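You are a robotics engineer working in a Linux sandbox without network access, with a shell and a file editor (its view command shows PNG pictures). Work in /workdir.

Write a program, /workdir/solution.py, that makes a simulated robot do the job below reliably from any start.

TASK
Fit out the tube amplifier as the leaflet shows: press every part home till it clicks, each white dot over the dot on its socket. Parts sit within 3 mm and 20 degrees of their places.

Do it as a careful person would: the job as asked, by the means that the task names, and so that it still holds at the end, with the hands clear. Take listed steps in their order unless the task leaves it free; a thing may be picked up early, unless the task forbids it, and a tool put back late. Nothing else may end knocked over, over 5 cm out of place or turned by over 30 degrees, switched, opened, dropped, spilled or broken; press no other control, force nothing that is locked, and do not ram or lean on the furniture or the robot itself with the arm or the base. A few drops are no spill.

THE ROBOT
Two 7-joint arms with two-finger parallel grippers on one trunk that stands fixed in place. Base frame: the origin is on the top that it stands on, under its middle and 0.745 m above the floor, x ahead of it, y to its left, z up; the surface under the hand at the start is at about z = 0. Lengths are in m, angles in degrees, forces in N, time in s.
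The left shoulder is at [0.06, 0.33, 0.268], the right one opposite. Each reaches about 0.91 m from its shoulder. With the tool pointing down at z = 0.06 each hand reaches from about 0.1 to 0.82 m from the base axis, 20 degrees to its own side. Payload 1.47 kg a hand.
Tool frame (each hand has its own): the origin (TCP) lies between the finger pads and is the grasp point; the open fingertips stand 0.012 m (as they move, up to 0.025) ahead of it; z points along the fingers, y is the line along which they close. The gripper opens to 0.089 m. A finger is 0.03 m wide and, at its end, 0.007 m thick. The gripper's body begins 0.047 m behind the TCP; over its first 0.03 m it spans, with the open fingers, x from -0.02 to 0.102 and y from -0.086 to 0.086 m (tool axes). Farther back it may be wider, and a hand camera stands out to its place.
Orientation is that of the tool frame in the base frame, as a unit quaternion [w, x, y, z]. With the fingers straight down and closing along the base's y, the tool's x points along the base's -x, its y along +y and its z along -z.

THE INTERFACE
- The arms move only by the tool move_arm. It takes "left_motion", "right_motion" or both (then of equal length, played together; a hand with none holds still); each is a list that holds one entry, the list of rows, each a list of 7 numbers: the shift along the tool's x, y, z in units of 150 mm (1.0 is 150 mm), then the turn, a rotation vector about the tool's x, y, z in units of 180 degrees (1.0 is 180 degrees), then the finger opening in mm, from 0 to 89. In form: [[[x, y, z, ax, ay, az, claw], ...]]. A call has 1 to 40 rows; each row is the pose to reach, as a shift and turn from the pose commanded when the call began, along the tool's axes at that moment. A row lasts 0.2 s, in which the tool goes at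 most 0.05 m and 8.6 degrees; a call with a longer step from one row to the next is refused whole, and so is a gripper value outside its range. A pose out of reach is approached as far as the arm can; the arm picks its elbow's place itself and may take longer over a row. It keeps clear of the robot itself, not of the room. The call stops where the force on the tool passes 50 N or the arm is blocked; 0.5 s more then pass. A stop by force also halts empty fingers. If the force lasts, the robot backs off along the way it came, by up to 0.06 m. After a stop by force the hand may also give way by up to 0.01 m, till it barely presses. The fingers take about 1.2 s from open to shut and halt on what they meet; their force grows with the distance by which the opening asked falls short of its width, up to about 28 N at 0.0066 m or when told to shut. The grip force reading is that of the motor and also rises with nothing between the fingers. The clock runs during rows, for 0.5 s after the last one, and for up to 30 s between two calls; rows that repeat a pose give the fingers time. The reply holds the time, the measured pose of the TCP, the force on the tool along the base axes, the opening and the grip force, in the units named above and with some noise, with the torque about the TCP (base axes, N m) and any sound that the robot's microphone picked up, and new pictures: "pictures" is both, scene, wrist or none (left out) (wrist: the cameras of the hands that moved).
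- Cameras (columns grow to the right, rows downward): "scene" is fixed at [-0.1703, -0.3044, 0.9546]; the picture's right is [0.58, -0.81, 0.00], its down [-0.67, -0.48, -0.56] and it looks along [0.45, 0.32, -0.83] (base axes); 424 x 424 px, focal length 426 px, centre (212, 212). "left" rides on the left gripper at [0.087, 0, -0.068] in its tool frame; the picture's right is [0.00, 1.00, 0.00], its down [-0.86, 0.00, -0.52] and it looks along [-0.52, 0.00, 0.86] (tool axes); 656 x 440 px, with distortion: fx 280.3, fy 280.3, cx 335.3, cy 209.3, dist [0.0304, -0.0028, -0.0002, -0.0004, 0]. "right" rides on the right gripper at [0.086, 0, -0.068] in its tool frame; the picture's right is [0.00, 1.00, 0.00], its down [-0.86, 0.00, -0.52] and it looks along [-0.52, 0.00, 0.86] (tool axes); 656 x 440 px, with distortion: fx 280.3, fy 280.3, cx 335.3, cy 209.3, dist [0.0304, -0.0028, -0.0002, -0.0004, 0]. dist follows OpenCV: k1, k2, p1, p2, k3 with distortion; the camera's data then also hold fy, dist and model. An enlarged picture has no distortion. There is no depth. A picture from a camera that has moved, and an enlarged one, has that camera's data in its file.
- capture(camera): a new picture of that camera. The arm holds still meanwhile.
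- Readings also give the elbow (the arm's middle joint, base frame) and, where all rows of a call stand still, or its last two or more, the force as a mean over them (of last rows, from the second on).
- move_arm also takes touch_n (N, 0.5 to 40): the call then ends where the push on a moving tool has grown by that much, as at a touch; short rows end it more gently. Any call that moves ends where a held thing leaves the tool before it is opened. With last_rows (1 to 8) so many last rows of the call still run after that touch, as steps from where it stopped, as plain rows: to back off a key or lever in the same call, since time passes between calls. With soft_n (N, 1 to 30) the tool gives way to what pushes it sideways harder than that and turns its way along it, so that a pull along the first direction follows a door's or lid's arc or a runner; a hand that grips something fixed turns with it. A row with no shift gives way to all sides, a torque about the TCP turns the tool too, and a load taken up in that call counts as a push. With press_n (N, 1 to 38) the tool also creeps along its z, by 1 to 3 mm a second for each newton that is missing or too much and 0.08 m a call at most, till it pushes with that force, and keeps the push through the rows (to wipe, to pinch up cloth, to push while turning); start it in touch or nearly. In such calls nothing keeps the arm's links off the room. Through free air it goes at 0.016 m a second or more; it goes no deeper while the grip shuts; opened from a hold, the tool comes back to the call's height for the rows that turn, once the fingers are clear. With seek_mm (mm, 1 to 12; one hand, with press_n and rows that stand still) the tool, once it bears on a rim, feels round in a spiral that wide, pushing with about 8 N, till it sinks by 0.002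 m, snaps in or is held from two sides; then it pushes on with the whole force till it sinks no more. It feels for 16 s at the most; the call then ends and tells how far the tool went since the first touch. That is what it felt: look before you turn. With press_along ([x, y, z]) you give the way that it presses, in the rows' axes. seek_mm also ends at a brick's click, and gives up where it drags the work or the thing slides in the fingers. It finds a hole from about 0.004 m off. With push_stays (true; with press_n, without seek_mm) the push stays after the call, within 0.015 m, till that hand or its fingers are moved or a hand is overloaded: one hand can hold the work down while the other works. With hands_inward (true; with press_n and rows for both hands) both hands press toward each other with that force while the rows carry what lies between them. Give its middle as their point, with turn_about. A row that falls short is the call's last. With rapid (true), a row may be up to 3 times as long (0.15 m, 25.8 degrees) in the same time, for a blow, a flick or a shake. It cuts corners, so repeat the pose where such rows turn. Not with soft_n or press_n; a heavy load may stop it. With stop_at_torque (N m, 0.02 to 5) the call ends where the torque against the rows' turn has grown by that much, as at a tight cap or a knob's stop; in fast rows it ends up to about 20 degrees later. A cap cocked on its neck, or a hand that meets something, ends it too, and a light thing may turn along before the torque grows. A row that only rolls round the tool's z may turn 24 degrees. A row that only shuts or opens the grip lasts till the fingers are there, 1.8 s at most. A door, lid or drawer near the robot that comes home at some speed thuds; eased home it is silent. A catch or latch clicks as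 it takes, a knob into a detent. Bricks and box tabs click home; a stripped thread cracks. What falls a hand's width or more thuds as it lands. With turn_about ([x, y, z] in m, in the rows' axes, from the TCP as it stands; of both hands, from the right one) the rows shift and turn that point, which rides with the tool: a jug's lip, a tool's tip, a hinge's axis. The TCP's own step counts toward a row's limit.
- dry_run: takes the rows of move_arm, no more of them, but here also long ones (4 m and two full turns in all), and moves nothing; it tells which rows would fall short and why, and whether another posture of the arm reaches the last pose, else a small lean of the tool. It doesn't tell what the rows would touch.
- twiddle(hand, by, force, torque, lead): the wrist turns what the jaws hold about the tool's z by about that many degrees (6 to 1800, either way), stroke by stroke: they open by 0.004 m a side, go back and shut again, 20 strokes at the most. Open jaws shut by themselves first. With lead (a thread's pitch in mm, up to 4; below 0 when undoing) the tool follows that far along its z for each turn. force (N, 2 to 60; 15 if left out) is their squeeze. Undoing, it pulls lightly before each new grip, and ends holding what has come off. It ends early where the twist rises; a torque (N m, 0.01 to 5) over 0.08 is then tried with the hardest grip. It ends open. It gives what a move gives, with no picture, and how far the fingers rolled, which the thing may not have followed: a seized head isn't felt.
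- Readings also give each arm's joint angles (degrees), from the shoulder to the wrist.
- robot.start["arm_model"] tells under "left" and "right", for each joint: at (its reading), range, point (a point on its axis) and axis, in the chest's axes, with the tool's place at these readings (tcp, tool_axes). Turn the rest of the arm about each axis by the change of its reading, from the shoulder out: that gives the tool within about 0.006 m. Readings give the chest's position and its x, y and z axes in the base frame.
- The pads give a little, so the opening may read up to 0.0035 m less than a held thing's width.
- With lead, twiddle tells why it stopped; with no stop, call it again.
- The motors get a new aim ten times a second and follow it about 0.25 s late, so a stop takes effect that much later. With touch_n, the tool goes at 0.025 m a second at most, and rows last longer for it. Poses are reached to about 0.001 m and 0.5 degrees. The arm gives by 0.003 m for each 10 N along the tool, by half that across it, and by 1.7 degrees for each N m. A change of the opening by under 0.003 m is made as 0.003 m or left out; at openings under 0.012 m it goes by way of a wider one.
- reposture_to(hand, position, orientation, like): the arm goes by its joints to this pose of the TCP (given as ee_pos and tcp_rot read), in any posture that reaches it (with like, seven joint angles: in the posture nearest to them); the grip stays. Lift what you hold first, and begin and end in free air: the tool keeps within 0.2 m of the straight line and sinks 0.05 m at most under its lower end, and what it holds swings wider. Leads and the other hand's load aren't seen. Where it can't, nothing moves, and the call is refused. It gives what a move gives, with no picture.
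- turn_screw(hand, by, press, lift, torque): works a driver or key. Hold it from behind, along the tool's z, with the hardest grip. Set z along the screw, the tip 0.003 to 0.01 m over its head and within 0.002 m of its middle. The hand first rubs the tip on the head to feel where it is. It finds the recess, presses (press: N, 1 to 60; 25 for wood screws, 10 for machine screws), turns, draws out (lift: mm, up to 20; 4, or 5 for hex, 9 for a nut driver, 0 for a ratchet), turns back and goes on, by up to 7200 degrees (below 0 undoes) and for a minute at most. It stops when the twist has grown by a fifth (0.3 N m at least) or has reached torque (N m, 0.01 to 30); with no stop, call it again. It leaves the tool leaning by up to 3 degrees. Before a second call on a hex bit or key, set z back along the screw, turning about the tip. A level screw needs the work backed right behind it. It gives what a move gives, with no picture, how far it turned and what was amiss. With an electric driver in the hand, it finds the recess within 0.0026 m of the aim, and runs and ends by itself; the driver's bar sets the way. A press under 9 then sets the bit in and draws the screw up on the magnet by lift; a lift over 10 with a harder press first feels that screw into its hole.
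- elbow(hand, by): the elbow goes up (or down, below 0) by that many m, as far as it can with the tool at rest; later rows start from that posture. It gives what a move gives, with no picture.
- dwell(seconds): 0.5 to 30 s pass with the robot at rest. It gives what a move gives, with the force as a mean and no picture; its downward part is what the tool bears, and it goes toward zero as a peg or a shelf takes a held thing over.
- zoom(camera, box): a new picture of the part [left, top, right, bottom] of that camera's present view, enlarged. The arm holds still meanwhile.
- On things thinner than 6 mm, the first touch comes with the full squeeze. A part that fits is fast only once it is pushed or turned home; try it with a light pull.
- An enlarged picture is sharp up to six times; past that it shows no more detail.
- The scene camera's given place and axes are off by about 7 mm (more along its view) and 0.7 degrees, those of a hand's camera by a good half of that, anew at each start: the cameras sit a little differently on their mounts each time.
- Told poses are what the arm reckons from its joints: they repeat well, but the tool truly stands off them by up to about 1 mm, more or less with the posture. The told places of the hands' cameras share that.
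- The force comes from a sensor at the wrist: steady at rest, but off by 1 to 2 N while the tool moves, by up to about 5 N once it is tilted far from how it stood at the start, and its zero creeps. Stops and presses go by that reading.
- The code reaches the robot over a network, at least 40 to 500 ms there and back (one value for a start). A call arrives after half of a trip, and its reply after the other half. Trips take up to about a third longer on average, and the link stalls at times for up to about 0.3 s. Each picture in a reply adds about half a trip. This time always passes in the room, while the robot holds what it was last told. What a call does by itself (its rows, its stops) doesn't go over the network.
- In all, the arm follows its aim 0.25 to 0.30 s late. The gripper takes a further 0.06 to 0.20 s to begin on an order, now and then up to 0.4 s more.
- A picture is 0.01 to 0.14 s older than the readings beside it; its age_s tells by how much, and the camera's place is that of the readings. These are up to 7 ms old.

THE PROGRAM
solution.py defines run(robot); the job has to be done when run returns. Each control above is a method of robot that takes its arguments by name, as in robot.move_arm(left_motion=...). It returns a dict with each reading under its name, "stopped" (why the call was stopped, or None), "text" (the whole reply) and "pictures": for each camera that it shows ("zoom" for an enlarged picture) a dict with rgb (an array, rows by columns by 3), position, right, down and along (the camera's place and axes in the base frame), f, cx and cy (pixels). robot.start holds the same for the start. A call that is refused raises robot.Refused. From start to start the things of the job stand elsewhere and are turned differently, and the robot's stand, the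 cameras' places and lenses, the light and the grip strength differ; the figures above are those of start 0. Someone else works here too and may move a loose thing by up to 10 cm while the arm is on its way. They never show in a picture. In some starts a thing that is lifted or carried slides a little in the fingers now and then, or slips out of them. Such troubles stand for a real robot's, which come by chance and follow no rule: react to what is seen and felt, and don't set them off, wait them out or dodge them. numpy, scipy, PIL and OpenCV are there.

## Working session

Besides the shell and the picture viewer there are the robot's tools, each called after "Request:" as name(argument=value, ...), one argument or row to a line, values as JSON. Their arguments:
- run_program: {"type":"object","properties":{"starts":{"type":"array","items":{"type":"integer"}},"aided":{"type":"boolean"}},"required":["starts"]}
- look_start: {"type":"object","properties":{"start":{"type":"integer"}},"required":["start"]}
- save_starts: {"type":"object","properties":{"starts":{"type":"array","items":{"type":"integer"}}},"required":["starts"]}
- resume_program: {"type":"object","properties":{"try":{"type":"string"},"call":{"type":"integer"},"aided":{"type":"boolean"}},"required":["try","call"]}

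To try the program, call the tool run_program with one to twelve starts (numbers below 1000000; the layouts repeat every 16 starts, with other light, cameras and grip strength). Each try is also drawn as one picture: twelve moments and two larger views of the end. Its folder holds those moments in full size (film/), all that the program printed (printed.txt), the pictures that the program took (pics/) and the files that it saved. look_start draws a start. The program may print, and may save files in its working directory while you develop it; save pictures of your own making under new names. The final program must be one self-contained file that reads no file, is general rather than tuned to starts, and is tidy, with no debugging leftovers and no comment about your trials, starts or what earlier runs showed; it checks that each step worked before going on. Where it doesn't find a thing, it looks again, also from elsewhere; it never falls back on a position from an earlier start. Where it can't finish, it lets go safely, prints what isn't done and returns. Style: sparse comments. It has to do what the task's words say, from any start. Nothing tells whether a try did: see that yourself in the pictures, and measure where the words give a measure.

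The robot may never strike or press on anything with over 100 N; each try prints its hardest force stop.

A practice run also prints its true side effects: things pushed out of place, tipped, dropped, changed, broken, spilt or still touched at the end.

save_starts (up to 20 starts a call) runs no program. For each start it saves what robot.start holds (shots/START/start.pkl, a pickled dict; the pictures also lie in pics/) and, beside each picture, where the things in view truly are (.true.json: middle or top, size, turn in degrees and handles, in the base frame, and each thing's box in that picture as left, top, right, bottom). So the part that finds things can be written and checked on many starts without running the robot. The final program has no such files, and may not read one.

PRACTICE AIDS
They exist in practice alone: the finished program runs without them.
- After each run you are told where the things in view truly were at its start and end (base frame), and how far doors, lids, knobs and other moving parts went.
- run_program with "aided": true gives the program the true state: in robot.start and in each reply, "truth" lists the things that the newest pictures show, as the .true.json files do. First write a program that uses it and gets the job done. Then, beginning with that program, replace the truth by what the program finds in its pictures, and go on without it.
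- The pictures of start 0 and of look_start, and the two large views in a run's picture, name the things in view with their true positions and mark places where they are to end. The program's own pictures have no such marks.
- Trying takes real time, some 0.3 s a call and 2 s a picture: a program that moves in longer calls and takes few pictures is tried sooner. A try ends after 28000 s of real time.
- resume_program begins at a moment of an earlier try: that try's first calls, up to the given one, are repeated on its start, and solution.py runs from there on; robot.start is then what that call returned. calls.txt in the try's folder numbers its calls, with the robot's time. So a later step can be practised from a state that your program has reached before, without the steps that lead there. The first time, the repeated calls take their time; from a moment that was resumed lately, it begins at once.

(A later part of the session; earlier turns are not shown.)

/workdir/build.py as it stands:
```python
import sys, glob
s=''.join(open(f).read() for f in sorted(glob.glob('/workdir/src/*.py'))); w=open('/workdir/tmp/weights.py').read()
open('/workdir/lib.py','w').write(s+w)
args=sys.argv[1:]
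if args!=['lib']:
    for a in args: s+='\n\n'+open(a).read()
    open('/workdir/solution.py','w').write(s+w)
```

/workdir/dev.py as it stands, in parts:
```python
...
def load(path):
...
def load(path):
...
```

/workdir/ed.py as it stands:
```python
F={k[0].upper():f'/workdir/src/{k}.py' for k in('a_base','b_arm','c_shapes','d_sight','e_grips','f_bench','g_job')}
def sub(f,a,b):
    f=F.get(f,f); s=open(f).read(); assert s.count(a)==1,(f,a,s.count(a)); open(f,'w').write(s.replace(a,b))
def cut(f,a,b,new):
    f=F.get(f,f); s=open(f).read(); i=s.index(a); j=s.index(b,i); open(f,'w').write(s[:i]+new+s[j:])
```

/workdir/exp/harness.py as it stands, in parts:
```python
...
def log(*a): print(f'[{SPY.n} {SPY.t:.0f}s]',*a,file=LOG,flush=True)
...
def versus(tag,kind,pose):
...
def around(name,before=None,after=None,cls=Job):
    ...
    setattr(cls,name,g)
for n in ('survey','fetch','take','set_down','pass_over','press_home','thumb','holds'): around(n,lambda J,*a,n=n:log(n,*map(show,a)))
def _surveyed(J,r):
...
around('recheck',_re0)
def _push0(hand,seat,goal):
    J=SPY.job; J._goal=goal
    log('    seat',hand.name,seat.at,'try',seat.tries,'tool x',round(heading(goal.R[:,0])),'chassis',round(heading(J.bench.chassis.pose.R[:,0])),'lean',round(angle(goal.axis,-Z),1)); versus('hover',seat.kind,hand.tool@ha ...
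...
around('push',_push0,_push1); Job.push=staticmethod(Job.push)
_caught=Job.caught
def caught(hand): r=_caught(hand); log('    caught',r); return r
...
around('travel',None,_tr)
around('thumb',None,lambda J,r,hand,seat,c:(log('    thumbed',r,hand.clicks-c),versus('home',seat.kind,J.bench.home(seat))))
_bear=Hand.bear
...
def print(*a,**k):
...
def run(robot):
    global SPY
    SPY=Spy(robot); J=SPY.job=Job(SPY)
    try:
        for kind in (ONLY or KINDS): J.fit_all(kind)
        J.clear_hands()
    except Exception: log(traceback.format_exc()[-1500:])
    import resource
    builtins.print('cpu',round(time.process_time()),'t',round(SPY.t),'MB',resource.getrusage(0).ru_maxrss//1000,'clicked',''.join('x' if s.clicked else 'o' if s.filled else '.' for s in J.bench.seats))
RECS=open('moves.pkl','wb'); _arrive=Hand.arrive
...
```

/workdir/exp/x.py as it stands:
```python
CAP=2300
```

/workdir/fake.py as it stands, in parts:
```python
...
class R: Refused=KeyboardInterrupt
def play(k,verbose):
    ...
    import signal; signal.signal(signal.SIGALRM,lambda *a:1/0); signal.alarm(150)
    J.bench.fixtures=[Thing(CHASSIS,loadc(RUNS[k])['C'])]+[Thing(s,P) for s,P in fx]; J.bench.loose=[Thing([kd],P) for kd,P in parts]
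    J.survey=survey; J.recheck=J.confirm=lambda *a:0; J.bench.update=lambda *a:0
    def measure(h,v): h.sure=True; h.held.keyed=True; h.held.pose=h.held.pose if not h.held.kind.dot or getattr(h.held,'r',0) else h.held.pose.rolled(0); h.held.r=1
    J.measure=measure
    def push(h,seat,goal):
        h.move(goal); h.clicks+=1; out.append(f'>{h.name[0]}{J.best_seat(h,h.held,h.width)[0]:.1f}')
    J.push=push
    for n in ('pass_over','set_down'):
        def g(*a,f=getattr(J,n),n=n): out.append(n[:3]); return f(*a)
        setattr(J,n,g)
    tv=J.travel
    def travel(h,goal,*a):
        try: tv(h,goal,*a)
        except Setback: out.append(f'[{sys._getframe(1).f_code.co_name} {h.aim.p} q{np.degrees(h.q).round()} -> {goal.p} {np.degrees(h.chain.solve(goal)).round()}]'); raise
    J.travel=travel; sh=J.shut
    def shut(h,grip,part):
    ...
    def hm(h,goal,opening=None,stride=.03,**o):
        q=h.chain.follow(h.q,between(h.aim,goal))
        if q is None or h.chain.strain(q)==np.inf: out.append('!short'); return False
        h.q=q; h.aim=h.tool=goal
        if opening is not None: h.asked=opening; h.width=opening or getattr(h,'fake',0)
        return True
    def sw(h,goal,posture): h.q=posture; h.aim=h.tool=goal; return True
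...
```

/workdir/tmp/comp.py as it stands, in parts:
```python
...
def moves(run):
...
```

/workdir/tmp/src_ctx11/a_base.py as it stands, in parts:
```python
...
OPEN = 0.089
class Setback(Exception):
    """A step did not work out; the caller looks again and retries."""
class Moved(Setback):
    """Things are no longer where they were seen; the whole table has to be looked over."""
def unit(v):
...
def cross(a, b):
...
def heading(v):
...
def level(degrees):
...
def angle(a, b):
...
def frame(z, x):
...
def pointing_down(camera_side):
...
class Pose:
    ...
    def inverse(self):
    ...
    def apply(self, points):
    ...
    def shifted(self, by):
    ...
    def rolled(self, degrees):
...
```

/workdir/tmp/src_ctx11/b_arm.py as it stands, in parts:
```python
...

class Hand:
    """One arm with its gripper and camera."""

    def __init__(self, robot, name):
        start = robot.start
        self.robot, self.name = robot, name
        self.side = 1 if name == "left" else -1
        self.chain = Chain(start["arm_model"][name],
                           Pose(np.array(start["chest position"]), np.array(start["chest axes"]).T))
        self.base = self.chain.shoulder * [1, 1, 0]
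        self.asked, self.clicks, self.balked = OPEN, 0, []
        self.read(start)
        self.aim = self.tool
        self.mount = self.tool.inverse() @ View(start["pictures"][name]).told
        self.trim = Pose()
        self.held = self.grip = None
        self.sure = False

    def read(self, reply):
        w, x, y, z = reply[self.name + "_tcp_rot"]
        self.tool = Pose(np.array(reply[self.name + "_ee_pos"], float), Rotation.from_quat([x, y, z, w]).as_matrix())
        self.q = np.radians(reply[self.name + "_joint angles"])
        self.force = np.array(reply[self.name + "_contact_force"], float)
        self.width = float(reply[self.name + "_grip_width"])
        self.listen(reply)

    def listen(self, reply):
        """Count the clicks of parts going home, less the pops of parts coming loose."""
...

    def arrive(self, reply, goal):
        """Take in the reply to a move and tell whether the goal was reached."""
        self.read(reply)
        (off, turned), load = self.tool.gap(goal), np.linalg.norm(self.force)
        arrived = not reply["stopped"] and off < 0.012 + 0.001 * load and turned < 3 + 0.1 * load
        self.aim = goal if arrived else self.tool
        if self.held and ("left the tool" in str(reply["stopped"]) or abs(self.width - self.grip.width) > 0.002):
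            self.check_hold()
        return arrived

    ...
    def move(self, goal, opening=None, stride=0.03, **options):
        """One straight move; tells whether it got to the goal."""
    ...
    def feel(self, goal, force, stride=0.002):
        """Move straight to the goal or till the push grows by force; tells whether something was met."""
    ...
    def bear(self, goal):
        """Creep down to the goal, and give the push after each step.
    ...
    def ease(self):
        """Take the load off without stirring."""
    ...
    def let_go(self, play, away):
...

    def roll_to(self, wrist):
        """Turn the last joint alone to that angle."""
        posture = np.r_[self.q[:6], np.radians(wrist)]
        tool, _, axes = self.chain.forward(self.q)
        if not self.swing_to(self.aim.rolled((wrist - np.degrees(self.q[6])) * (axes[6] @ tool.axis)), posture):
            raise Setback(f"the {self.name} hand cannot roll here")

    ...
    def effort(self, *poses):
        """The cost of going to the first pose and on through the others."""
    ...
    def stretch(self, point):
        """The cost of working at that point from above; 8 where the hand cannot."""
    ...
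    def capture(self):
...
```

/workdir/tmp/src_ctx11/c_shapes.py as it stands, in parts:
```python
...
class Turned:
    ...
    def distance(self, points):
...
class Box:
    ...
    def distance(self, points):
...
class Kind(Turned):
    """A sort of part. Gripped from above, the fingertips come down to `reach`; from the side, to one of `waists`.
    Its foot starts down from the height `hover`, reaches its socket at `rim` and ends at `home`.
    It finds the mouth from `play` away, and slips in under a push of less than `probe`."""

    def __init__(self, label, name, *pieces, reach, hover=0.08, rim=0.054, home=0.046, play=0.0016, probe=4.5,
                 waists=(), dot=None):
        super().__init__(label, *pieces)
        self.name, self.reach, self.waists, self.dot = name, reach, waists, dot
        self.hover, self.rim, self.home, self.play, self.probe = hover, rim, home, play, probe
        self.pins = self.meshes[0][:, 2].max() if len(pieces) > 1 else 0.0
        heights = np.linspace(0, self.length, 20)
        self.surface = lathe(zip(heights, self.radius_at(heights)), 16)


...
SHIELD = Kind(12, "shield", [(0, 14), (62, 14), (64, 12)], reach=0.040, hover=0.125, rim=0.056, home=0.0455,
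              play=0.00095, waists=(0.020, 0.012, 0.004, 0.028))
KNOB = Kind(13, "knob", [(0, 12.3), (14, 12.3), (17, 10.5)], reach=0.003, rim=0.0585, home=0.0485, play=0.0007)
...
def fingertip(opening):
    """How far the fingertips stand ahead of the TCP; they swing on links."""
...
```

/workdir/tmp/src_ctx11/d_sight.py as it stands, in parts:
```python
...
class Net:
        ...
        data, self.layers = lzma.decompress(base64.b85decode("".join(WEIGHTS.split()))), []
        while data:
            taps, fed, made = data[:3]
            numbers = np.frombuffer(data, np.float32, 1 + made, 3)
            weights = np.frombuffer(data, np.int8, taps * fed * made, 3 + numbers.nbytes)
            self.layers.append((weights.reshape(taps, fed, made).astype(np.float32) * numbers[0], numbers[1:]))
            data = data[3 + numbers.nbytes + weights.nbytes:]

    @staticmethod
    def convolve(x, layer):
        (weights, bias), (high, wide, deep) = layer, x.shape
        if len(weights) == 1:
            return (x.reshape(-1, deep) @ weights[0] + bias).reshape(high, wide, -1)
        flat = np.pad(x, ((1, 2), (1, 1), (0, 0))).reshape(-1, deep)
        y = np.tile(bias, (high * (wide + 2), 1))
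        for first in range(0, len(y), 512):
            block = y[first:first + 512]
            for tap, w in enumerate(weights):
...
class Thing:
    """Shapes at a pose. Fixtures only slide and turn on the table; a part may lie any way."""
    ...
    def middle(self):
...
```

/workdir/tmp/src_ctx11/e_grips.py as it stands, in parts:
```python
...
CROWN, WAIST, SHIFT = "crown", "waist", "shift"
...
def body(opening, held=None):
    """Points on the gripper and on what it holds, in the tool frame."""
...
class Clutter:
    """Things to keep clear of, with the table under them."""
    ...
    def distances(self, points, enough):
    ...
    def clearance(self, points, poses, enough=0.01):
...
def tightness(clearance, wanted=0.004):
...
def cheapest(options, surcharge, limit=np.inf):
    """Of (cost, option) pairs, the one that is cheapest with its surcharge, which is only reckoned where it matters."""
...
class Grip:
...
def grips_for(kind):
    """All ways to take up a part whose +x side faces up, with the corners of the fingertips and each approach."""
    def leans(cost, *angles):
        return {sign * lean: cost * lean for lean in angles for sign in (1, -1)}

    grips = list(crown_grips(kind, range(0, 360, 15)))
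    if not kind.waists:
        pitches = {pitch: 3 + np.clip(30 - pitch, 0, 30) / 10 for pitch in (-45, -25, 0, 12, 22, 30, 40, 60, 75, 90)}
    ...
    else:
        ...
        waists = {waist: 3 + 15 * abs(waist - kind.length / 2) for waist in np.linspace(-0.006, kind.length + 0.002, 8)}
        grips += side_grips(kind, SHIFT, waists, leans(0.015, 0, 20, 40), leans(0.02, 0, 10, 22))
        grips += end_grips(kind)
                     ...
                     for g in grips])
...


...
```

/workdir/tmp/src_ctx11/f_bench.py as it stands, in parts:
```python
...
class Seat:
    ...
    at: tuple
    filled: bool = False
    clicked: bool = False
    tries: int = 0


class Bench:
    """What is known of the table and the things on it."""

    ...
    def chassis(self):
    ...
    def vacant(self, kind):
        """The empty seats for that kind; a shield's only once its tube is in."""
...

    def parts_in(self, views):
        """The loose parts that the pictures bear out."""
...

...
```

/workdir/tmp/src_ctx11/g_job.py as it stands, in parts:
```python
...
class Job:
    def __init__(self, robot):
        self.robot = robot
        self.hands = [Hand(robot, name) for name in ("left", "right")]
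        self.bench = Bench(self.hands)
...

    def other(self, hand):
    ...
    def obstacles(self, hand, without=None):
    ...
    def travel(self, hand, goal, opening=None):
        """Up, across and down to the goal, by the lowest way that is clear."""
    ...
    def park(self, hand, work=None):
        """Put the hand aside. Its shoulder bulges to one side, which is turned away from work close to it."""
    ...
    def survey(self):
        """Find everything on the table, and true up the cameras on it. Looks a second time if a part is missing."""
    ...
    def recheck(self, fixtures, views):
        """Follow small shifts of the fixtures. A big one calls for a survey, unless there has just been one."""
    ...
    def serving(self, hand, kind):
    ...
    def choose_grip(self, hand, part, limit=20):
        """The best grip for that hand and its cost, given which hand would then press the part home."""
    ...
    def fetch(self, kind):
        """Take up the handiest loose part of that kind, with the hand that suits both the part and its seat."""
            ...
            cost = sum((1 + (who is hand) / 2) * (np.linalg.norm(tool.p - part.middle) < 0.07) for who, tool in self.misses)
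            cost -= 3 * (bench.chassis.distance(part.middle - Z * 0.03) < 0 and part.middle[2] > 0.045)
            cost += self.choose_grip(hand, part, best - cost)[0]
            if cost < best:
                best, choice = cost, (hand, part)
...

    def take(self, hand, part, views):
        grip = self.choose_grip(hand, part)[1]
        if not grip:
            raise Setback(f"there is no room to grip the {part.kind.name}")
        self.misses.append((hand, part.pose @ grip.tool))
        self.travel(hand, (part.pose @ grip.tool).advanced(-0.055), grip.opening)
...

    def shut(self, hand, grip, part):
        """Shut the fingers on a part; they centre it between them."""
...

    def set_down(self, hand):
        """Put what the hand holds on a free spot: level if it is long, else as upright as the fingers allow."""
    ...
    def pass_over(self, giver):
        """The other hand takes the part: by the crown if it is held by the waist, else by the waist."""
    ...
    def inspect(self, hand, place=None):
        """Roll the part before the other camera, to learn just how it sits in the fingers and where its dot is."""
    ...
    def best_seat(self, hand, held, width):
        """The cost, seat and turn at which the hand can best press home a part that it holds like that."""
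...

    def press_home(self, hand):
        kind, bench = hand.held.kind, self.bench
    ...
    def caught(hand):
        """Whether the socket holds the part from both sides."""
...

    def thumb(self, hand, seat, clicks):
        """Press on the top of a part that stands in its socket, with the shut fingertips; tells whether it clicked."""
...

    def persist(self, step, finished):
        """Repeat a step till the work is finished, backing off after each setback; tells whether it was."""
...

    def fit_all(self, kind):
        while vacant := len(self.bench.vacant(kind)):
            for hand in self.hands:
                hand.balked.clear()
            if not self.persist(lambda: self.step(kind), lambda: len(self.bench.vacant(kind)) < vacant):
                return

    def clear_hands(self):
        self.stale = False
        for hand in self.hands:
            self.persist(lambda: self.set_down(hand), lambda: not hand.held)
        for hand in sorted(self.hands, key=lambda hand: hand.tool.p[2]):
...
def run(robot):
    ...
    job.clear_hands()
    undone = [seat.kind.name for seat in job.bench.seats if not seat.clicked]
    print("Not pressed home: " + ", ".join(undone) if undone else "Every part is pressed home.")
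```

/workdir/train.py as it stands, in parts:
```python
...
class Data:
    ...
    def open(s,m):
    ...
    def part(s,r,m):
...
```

```bash
cd /workdir; cat > tmp/e12.py <<'E'
import sys; sys.path.insert(0,'/workdir')
from ed import *
# ---- ear
sub('B','''class Hand:
    """One arm with its gripper and camera."""

    def __init__(self, robot, name):
        start = robot.start
        self.robot, self.name = robot, name
''','''class Ear:
    """Counts the clicks of parts going home. Where one pops loose, the place is kept till it has clicked again."""

    def __init__(self):
        self.clicks, self.pops = 0, []

    def listen(self, reply, place):
        for sound in re.findall("snap|click|pop", " ".join(re.findall("heard:.*", reply["text"]))):
            if sound == "pop":
                self.pops.append(place)
            elif self.pops:
                self.pops.pop()
            else:
                self.clicks += 1


class Hand:
    """One arm with its gripper and camera."""

    def __init__(self, robot, name, ear):
        start = robot.start
        self.robot, self.name, self.ear = robot, name, ear
''')
sub('B','self.asked, self.clicks, self.balked = OPEN, 0, []','self.asked, self.balked = OPEN, []')
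cut('B','''        self.listen(reply)

    def listen''','''    def arrive''','''        self.ear.listen(reply, self.tool.p)

''')
sub('B','''        self.listen(reply)
        view''','''        self.ear.listen(reply, self.tool.p)
        view''')
sub('B','''    def roll_to(''','''    def roll_to(''')
# ---- kinds
sub('C','''    It finds the mouth from `play` away, and slips in under a push of less than `probe`."""''',
'''    It finds the mouth from `play` away, slips in under a push of `probe`, and is pushed with up to `firm` while held."""''')
sub('C','''probe=4.5,
                 waists=(), dot=None):''','''probe=4.5,
                 firm=34, waists=(), dot=None):''')
sub('C','self.hover, self.rim, self.home, self.play, self.probe = hover, rim, home, play, probe','self.hover, self.rim, self.home, self.play, self.probe, self.firm = hover, rim, home, play, probe, firm')
sub('C','play=0.00095, waists=(0.020, 0.012, 0.004, 0.028))','play=0.00065, probe=3, firm=5, waists=(0.020, 0.012, 0.004, 0.028))')
sub('E','leans(0.015, 0, 20, 40)','leans(0.015, 0, 20, 45)')
# ---- seats
sub('F','''    filled: bool = False
    clicked: bool = False
    tries: int = 0
''','''    filled: bool = False
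    pressed: bool = False
    clicked: bool = False
    tries: int = 0
    hand: Hand = None  # the hand that filled it
    grip: Grip = None  # and how that hand stood to the part
''')
sub('F','''    def parts_in(''','''    def unpressed(self):
        return [seat for seat in self.seats if seat.filled and not seat.pressed]

    def parts_in(''')
# ---- job
sub('G','''        self.robot = robot
        self.hands = [Hand(robot, name) for name in ("left", "right")]''','''        self.robot, self.ear = robot, Ear()
        self.hands = [Hand(robot, name, self.ear) for name in ("left", "right")]''')
sub('G','''            cost += self.choose_grip(hand, part, best - cost)[0]
''','''            cost += min(self.choose_grip(hand, part, best - cost)[0], 14 + hand.stretch(part.middle))
''')
sub('G','''        grip = self.choose_grip(hand, part)[1]
        if not grip:
            raise Setback(f"there is no room to grip the {part.kind.name}")
''','''        cost, grip = self.choose_grip(hand, part)
        if cost > 9 and part.tilt > 60 and self.coax(hand, part):
            return
        if not grip:
            raise Setback(f"there is no room to grip the {part.kind.name}")
''')
sub('G','''    def shut(self, hand, grip, part):''','''    def coax(self, hand, part):
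        """Roll a part that lies hemmed in toward more room, with the shut fingertips on top; tells whether it tried."""
        clutter, points = Clutter(self.obstacles(hand, part)), part.pose.apply(part.kind.surface)
        upper, across = points[points[:, 2] > part.middle[2]], unit(cross(Z, part.pose.axis))
        room = {side: clutter.distances(upper + 0.009 * side * across, 0.015).min() for side in (-1, 0, 1)}
        side = max(room, key=room.get)
        if room[side] < room[0] + 0.003:
            return False
        way, top = side * across, np.r_[part.middle[:2], points[:, 2].max() + fingertip(0)]

        def surcharge(start):
            poses = start, start.shifted(0.018 * way)
            return tightness(clutter.clearance(body(0), poses)) + hand.effort(start.shifted(Z * 0.06), *poses)

        starts = [Pose(top + 0.005 * way, pointing_down(heading(way) + yaw)) for yaw in (0, 180)]
        start = cheapest([(0, start) for start in starts], surcharge)[1]
        if start:
            self.travel(hand, start.shifted(Z * 0.03), 0)
            if hand.feel(start.shifted(Z * 0.008), 4, 0.005) or hand.feel(start.shifted(-Z * 0.004), 3, 0.0015):
                hand.feel(hand.aim.shifted(0.018 * way - Z * 0.0015), 10)
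                part.pose = part.pose.shifted(0.009 * way)
            hand.move(hand.aim.shifted(Z * 0.03), stride=0.015)
        return bool(start)

    def shut(self, hand, grip, part):''')
cut('G','    def press_home(','    @staticmethod\n    def caught','''    def insert(self, hand):
        kind, bench, ear = hand.held.kind, self.bench, self.ear
        choice = self.best_seat(hand, hand.held, hand.width)[1]
        if not choice:
            self.snags += 2
            self.stale = self.snags in (4, 5)
            return self.pass_over(hand) if kind.waists and self.serving(hand, kind) < 6 else self.set_down(hand)
        (seat, yaw), clicks, hand.sure = choice, ear.clicks, False
        from_home = Pose().rolled(yaw) @ hand.held.pose.inverse()
        self.park(self.other(hand), bench.home(seat).p)
        self.take_aim(hand, bench.home(seat) @ from_home)
        goal = bench.home(seat) @ from_home
        seat.tries += 1
        self.travel(hand, goal.shifted(Z * (kind.hover - kind.home)))
        self.push(hand, seat, goal)
        clicked = ear.clicks > clicks and (hand.tool @ hand.held.pose).p[2] < kind.home + 0.005
        if not clicked and kind is not SHIELD and not self.caught(hand):
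            raise Setback(f"the {kind.name} is not in its socket")
        seat.hand, seat.grip = hand, replace(hand.grip, tool=bench.home(seat).inverse() @ hand.tool)
        seat.filled, seat.pressed, seat.clicked = True, clicked, clicked
        hand.let_go(0.008, Z * (kind.length - kind.reach + 0.025))

    def take_aim(self, hand, goal):
        """Find the chassis anew from over the goal, with the camera on opposite sides so that its error cancels."""
        high, views = goal.shifted(Z * (0.18 - goal.apply(body(hand.width, hand.held))[:, 2].min())), []
        about = cheapest([(9 - abs(roll) / 20, high.rolled(roll)) for roll in (180, 150, -150, 120, -120)], hand.effort)[1]
        if about:
            with contextlib.suppress(Setback):
                self.travel(hand, about)
                views.append(hand.capture())
        self.travel(hand, high)
        if not hand.held:
            raise Moved("the part is no longer in the fingers")
        views.append(hand.capture())
        self.recheck([self.bench.chassis], views)

    def push(self, hand, seat, goal):
        """Feel about for the mouth of the socket, and press the part in."""
        kind, ear, clicks = seat.kind, self.ear, self.ear.clicks
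        lattice = [kind.play * 3 ** 0.5 * (i * level(0) + j * level(60)) for i in range(-3, 4) for j in range(-3, 4)]
        offsets = sorted((goal.R @ way * [1, 1, 0] for way in lattice if np.linalg.norm(way) < 0.003), key=np.linalg.norm)
        clear, deep = goal.shifted(Z * (kind.rim - kind.home + 0.003)), (kind.home + kind.rim) / 2
        free = hand.force
        if hand.feel(clear, 5, 0.004):
            hand.move(hand.aim.shifted(Z * 0.006))
            raise Setback(f"the {kind.name} meets something over its socket")
        while offsets:
            offset, entered, touched = offsets.pop(0), False, 0.0
            hand.move(clear.shifted(offset))
            aside = (hand.force - free) * [1, 1, 0]
            if np.linalg.norm(aside) > 1.2:
                offsets = [other for other in offsets if (other - offset) @ unit(aside) > 0.0003]
                continue
            for push in hand.bear(goal.shifted(offset - Z * 0.004)):
                foot = kind.home + (hand.tool.p - goal.p)[2]
                touched = touched or foot * (push > 2.5)
                entered |= ear.clicks > clicks or foot < max(deep, touched - 0.0015 * (1 + (kind.probe < 5)))
                if push > (3 if ear.clicks > clicks else kind.firm if entered else kind.probe + seat.tries - 1):
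                    break
            if ear.pops and ear.clicks == clicks:
                hand.move(Pose(np.r_[goal.p[:2] + offset[:2] * entered, hand.tool.p[2]], goal.R))
                hand.move(hand.aim)
                if ear.pops:
                    hand.feel(goal.shifted(offset * entered + Z * (kind.hover - kind.home)), 8, 0.004)
                    raise Setback(f"a part has come loose at the {kind.name}")
            if entered:
                return hand.ease()
            deep = max(deep, foot - 0.0035)
            clear = clear.shifted(Z * max(0, hand.tool.p[2] + 0.002 - clear.p[2]))
            hand.move(clear.shifted(offset))
        raise Setback(f"the {kind.name} does not go into its socket")

''')
cut('G','    def thumb(','    def persist(','''    def thumb(self, seat):
        """Press on the top of a part that stands in its socket, with the shut fingertips, till something is heard."""
        hand, kind, ear, home = seat.hand, seat.kind, self.ear, self.bench.home(seat)
        top = Pose(home.apply(Z * (kind.length + fingertip(0))), frame(-Z, home.R @ seat.grip.tool.R[:, 0]))
        self.park(self.other(hand), home.p)
        self.travel(hand, top.shifted(Z * 0.022), 0)
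        hand.feel(top.shifted(Z * 0.007), 4, 0.004)
        before = ear.clicks, len(ear.pops)
        for push in hand.bear(top.shifted(-Z * 0.005)):
            over, heard = hand.tool.p[2] - top.p[2], before != (ear.clicks, len(ear.pops))
            if push > (3 if heard else 2 * kind.probe if over > 0.7 * (kind.rim - kind.home) else 45):
                break
        hand.ease()
        hand.move(top.shifted(Z * 0.022), stride=0.015)
        if over < -0.005 and not heard:
            seat.filled = False
            raise Moved(f"the {kind.name} no longer stands in its socket")

    def holds(self, seat):
        """Take hold again of a part in its socket and pull lightly. One that comes out stays in the hand."""
        hand, kind, home = seat.hand, seat.kind, self.bench.home(seat)
        self.travel(hand, (home @ seat.grip.tool).shifted(Z * (kind.length - kind.reach + 0.02)), seat.grip.width + 0.008)
        hand.feel(home @ seat.grip.tool, 5, 0.004)
        self.shut(hand, seat.grip, Thing([kind], home))
        seat.filled = hand.feel(hand.aim.shifted(Z * 0.008), 4, 0.001)
        if seat.filled:
            hand.let_go(0.008, Z * (kind.length - kind.reach + 0.025))
        return seat.filled

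    def press(self, seat):
        """Press home a part that has not clicked yet. One that still does not is taken out, to be put in afresh."""
        clicks = self.ear.clicks
        self.thumb(seat)
        if self.ear.clicks == clicks and seat.tries < 4 and not self.holds(seat):
            raise Setback(f"the {seat.kind.name} did not click")
        seat.pressed, seat.clicked = True, self.ear.clicks > clicks or seat.tries < 4

    def mend(self):
        """Press again on the parts around the place where one popped loose, till it clicks."""
        bench, pops, count = self.bench, self.ear.pops, len(self.ear.pops)
        uppermost = {seat.at: seat for seat in bench.seats if seat.filled}.values()
        for seat in sorted(uppermost, key=lambda seat: np.linalg.norm((bench.home(seat).p - pops[-1])[:2]))[:3]:
            if not seat.pressed and not self.holds(seat):
                return
            self.thumb(seat)
            if len(pops) < count:
                return
        pops.pop()

    # ---- the whole

    def step(self, kind):
        hand = next((hand for hand in self.hands if hand.held), None)
        if self.stale:
            self.survey()
        elif not hand:
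            # Putting on a shield can loosen the tube in it, so no shield is pressed home before all are on.
            if self.ear.pops:
                self.mend()
            elif self.bench.unpressed() and not (kind is SHIELD and self.bench.vacant(kind)):
                self.press(self.bench.unpressed()[0])
            else:
                self.fetch(kind)
        elif hand.grip.use == SHIFT or hand.held.kind is not kind or self.snags > 5 or self.ear.pops:
            self.set_down(hand)
        elif hand.grip.use == WAIST:
            self.pass_over(hand)
        elif hand.sure:
            self.insert(hand)
        elif kind.waists:
            self.inspect(hand)
        else:
            self.set_down(hand)

''')
cut('G','    def fit_all(','    def clear_hands','''    def fit_all(self, kind):
        def work_left():
            return 2 * len(self.bench.vacant(kind)) + len(self.bench.unpressed()) + len(self.ear.pops)

        while left := work_left():
            for hand in self.hands:
                hand.balked.clear()
            if not self.persist(lambda: self.step(kind), lambda: work_left() < left):
                return

''')
sub('G','if not seat.clicked]','if not (seat.filled and seat.clicked)]')
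sub('G','''        if not hand.held:
            raise Moved("the part is no longer in the fingers")
''','')
E
python3 tmp/e12.py; tail -2 tmp/net7.log
```

```text
2500 [0.8138 0.1723 0.1628 0.1272] 352
3000 [0.83   0.1683 0.1634 0.1271] 417
```

```bash
cd /workdir; export OMP_NUM_THREADS=1; cat > tmp/e13.py <<'E'
import sys; sys.path.insert(0,'/workdir')
from ed import *
sub('G','''            self.snags += 2
            self.stale = self.snags in (4, 5)
''','''            if self.wary and any(map(bench.on_chassis, bench.loose)):
                raise Moved("something seems to lie on the chassis")
            self.snags += 2
''')
sub('G','cost -= 3 * (bench.chassis.distance(part.middle - Z * 0.03) < 0 and part.middle[2] > 0.045)','cost -= 3 * bench.on_chassis(part)')
sub('F','''    def parts_in(''','''    def on_chassis(self, part):
        return bool(self.chassis.distance(part.middle * [1, 1, 0] + Z * 0.02) < 0 and part.middle[2] > 0.045)

    def parts_in(''')
sub('G','(seat, yaw), clicks, hand.sure = choice, ear.clicks, False','(seat, yaw), clicks = choice, ear.clicks')
sub('G','''        goal = bench.home(seat) @ from_home
        seat.tries += 1
        self.travel(hand, goal.shifted(Z * (kind.hover - kind.home)))
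''','''        goal = bench.home(seat) @ from_home
        self.travel(hand, goal.shifted(Z * (kind.hover - kind.home)))
        seat.tries, hand.sure = seat.tries + 1, False
''')
# harness
H='/workdir/exp/harness.py'
sub(H,"'press_home','thumb','holds')","'insert','thumb','holds','mend','coax')")
cut(H,"def _push0(","_caught=",'''def _push0(J,hand,seat,goal):
    J._goal=goal
    if SPY.truth: hand.capture()
    log('    seat',hand.name,seat.at,'try',seat.tries,'tool x',round(heading(goal.R[:,0])),'chassis',round(heading(J.bench.chassis.pose.R[:,0])),'lean',round(angle(goal.axis,-Z),1)); versus('hover',seat.kind,hand.tool@hand.held.pose); J._home=seat.kind.home; J._c=J.ear.clicks
def _push1(J,r,hand,seat,goal):
    d=(hand.tool.p-goal.p)*1000; log('    pushed',seat.kind.name,r,'clicks',J.ear.clicks-J._c,'F',hand.force,'off base',d[:2],'tool',(goal.R.T@d)[:2],'z %.1f'%d[2]); versus('home',seat.kind,J.bench.home(seat))
around('push',_push0,_push1)
''')
sub(H,"around('thumb',None,lambda J,r,hand,seat,c:(log('    thumbed',r,hand.clicks-c),versus('home',seat.kind,J.bench.home(seat))))","around('thumb',lambda J,seat:setattr(J,'_home',seat.kind.home),lambda J,r,seat:versus('home',seat.kind,J.bench.home(seat)))")
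sub(H,"'x' if s.clicked else","'x' if s.clicked and s.filled else")
K='/workdir/fake.py'
sub(K,"h.clicks+=1","J.ear.clicks+=1")
sub(K,"for n in ('pass_over','set_down'):","for n in ('pass_over','set_down','coax'):")
sub(K,"        h.q=q; h.aim=h.tool=goal\n","        h.q=q; h.aim=h.tool=goal\n        if o.get('touch_n')==3: return False\n")
E
python3 tmp/e13.py; python3 build.py lib; cat tmp/comp.py | head -20; python3 - <<'E'
import sys; sys.path.insert(0,'/workdir/tmp'); sys.path.insert(0,'/workdir')
import pickle, numpy as np
np.set_printoptions(precision=2,suppress=True,linewidth=170)
out=[]
for s in (98,101,109,111):
    f=open(f'runs/033_start{s}/moves.pkl','rb'); M=[]
    try:
        while 1: M.append(pickle.load(f))
    except EOFError: pass
    for i in range(2,len(M)-2):
        a,b,c=M[i:i+3]
        if b['held'] and np.allclose(b['goal'][0],c['goal'][0]) and np.allclose(a['goal'][0][:2],b['goal'][0][:2],atol=.003) and a['goal'][0][2]-b['goal'][0][2]>.015:
            out.append(np.r_[b['held'][0],np.subtract(c['F'],a['F']),np.subtract(b['F'],c['F'])])
print(np.array(out)[:40])
E
```

```text
import sys; sys.path.insert(0,'/workdir')
from rv import *
import collections
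def moves(run):
    out=[]; f=open(f'/workdir/runs/{run}/moves.pkl','rb')
    while True:
        try: out.append(pickle.load(f))
        except Exception: return out
def toolof(m): w,x,y,z=m['rot']; return Pose(np.array(m['p']),Rotation.from_quat([x,y,z,w]).as_matrix())
if __name__=='__main__':
  G=collections.defaultdict(list)
  for m in moves('031_start0'):
    if m['tag']: G[m['tag']].append(m)
  for k in [('left',1),('left',2),('right',1)]:
    print(k,G[k][0]['q'])
    for m in G[k]:
        T=toolof(m); A=Pose(*m['goal']); print((A.p-G[k][0]['goal'][0])*1000,'d',(T.p-A.p)*1000,'r',np.degrees(rotvec(T.R@A.R.T)),'F',m['F'],'M',m['M'],m['stopped'] or '')
[[11.   0.3 -0.6 -0.2 -0.1  0.2 -0.2]
 [11.   0.3  0.   0.  -0.1  0.  -0.2]
 [11.   0.1 -0.2 -0.6 -0.1 -0.4  0.1]
 [12.   0.2 -0.3 -0.2 -0.1  0.1  0. ]
 [12.   0.   0.3 -0.2  0.1 -0.4  0.3]
 [12.   0.5  0.2  0.   0.1  0.4 -0.3]
 [13.   0.4  0.5 -0.2 -0.1 -0.3  0.1]
 [13.   0.  -0.1  0.2  0.2  0.3  0. ]
 [13.  -0.2  0.1 -0.2 -0.1  0.1  0. ]
 [14.   0.1  0.1  0.   0.1 -0.2  0.1]
 [11.   0.2 -0.1  0.  -0.1  0.  -0.1]
 [11.   0.1  0.2  0.3 -0.1  0.1  0.1]
 [11.  -0.1 -0.1  0.  -0.1  0.4  0. ]
 [12.   0.   0.1 -0.1  0.  -0.2  0. ]
 [12.  -0.1  0.   0.   0.1 -0.1  0.1]
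 [12.  -0.4 -0.5 -0.4  0.1  0.1  0. ]
 [13.   0.4  0.   0.3 -0.1  0.1 -0.2]
 [13.   0.1  0.1  0.2  0.1  0.  -0.2]
 [13.  -0.4 -0.2  0.1  0.2  0.2  0. ]
 [14.  -0.9  0.   3.1  0.   0.3  0.1]
 [11.   0.   0.   0.2  0.1  0.1 -0.1]
 [11.  -0.2 -0.1  0.1  0.3 -0.2  0.2]
 [11.  -0.1  0.2 -0.1  0.  -0.1  0.1]
 [12.   0.4  0.2  0.  -0.1 -0.2 -0.2]
 [12.  -0.1 -0.3  0.2 -0.2  0.  -0.1]
 [12.  -0.2  0.2 -0.2  0.3  0.   0.1]
 [13.   0.  -0.1  0.   0.   0.1 -0.1]
 [13.   0.2 -0.3 -0.1 -0.2  0.2 -0.3]
 [13.   0.2 -0.3 -0.3  0.   0.1  0.1]
 [14.   0.   0.2  0.3  0.  -0.2 -0.1]
 [11.   0.1  0.1  0.2 -0.1  0.   0. ]
 [11.   0.1  0.2  0.1  0.  -0.1 -0.1]
 [11.   0.1  0.3  0.1 -0.2 -0.1  0.2]
 [12.  -2.1 -0.8  0.1  0.2  0.4  0. ]
 [12.   0.   0.   0.3  0.1  0.   0. ]
 [13.  -0.2  0.   0.1  0.   0.   0. ]
 [14.  -0.2  0.1  0.2  0.1 -0.1 -0.2]]
```

```bash
cd /workdir; export OMP_NUM_THREADS=1; timeout 570 python3 fake.py 8 0 1 2 3 4 5 6 7 9 10 11 12 13 14 15 2>&1 | cut -c1-420
```

```text
8 17 cpu 61  sma rS5.0 set t90   shi rW4.2@25 pas >l3.0   kno rS4.3 set t0   kno rS4.8@30 set t0   kno rS4.8@30 set t0 
0 17 cpu 44  kno rS4.5 set t0   pil lS7.3 set t0 
1 17 cpu 30  sma rW4.2 pas >l2.1   sma rS5.4 set t90   kno rS5.3@23 set t10   pil lS4.9 set t0 
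2 17 cpu 42  cap lS4.4 set t90   kno rS5.8@23 set t10 
3 17 cpu 35  sma rS3.7 set t90   sma rS3.7 set t90   kno rS4.9@23 set t10   kno lS6.2 set t28   pil lS6.6@30 set t20 
4 17 cpu 63  cap lW4.5@26 pas >r3.0   sma lS5.3 set t90   kno lS4.8@27 set t20   kno rS7.4@30 set t0   kno rC2.6 >r6.4   pil lS9.2 set t0   pil rC4.5 >r5.6
5 17 cpu 47  sma lW4.0 pas >r3.0   pil lS4.8 set t0 
6 17 cpu 38  sma lS4.6 set t90   kno rS4.8 set t0   kno rS4.8@30 set t0   pil lS8.5@30 set t0 
7 17 cpu 49  pow lW4.2@25 pas >r3.0   sma rS4.3 set t90   kno rS4.5 set t0 
9 17 cpu 35  pow lS4.3 set t90   kno lS5.5 set t28   pil lC4.3 >l3.1
10 17 cpu 46  sma rS3.7 set t90   sma rS2.0 set t90   kno rS4.0 set t0   kno lC4.7 >l3.0   pil lS8.5@30 set t0 
11 17 cpu 34  pow lW4.8@27 pas >r3.0   sma rS4.5 set t90   kno lC4.1 >l3.0 
```

```bash
cd /workdir; echo "CAP=2700" > exp/x.py; python3 build.py exp/harness.py exp/x.py; python3 -m pyflakes solution.py 2>&1 | head
```

```text
python3.13: No module named pyflakes
```

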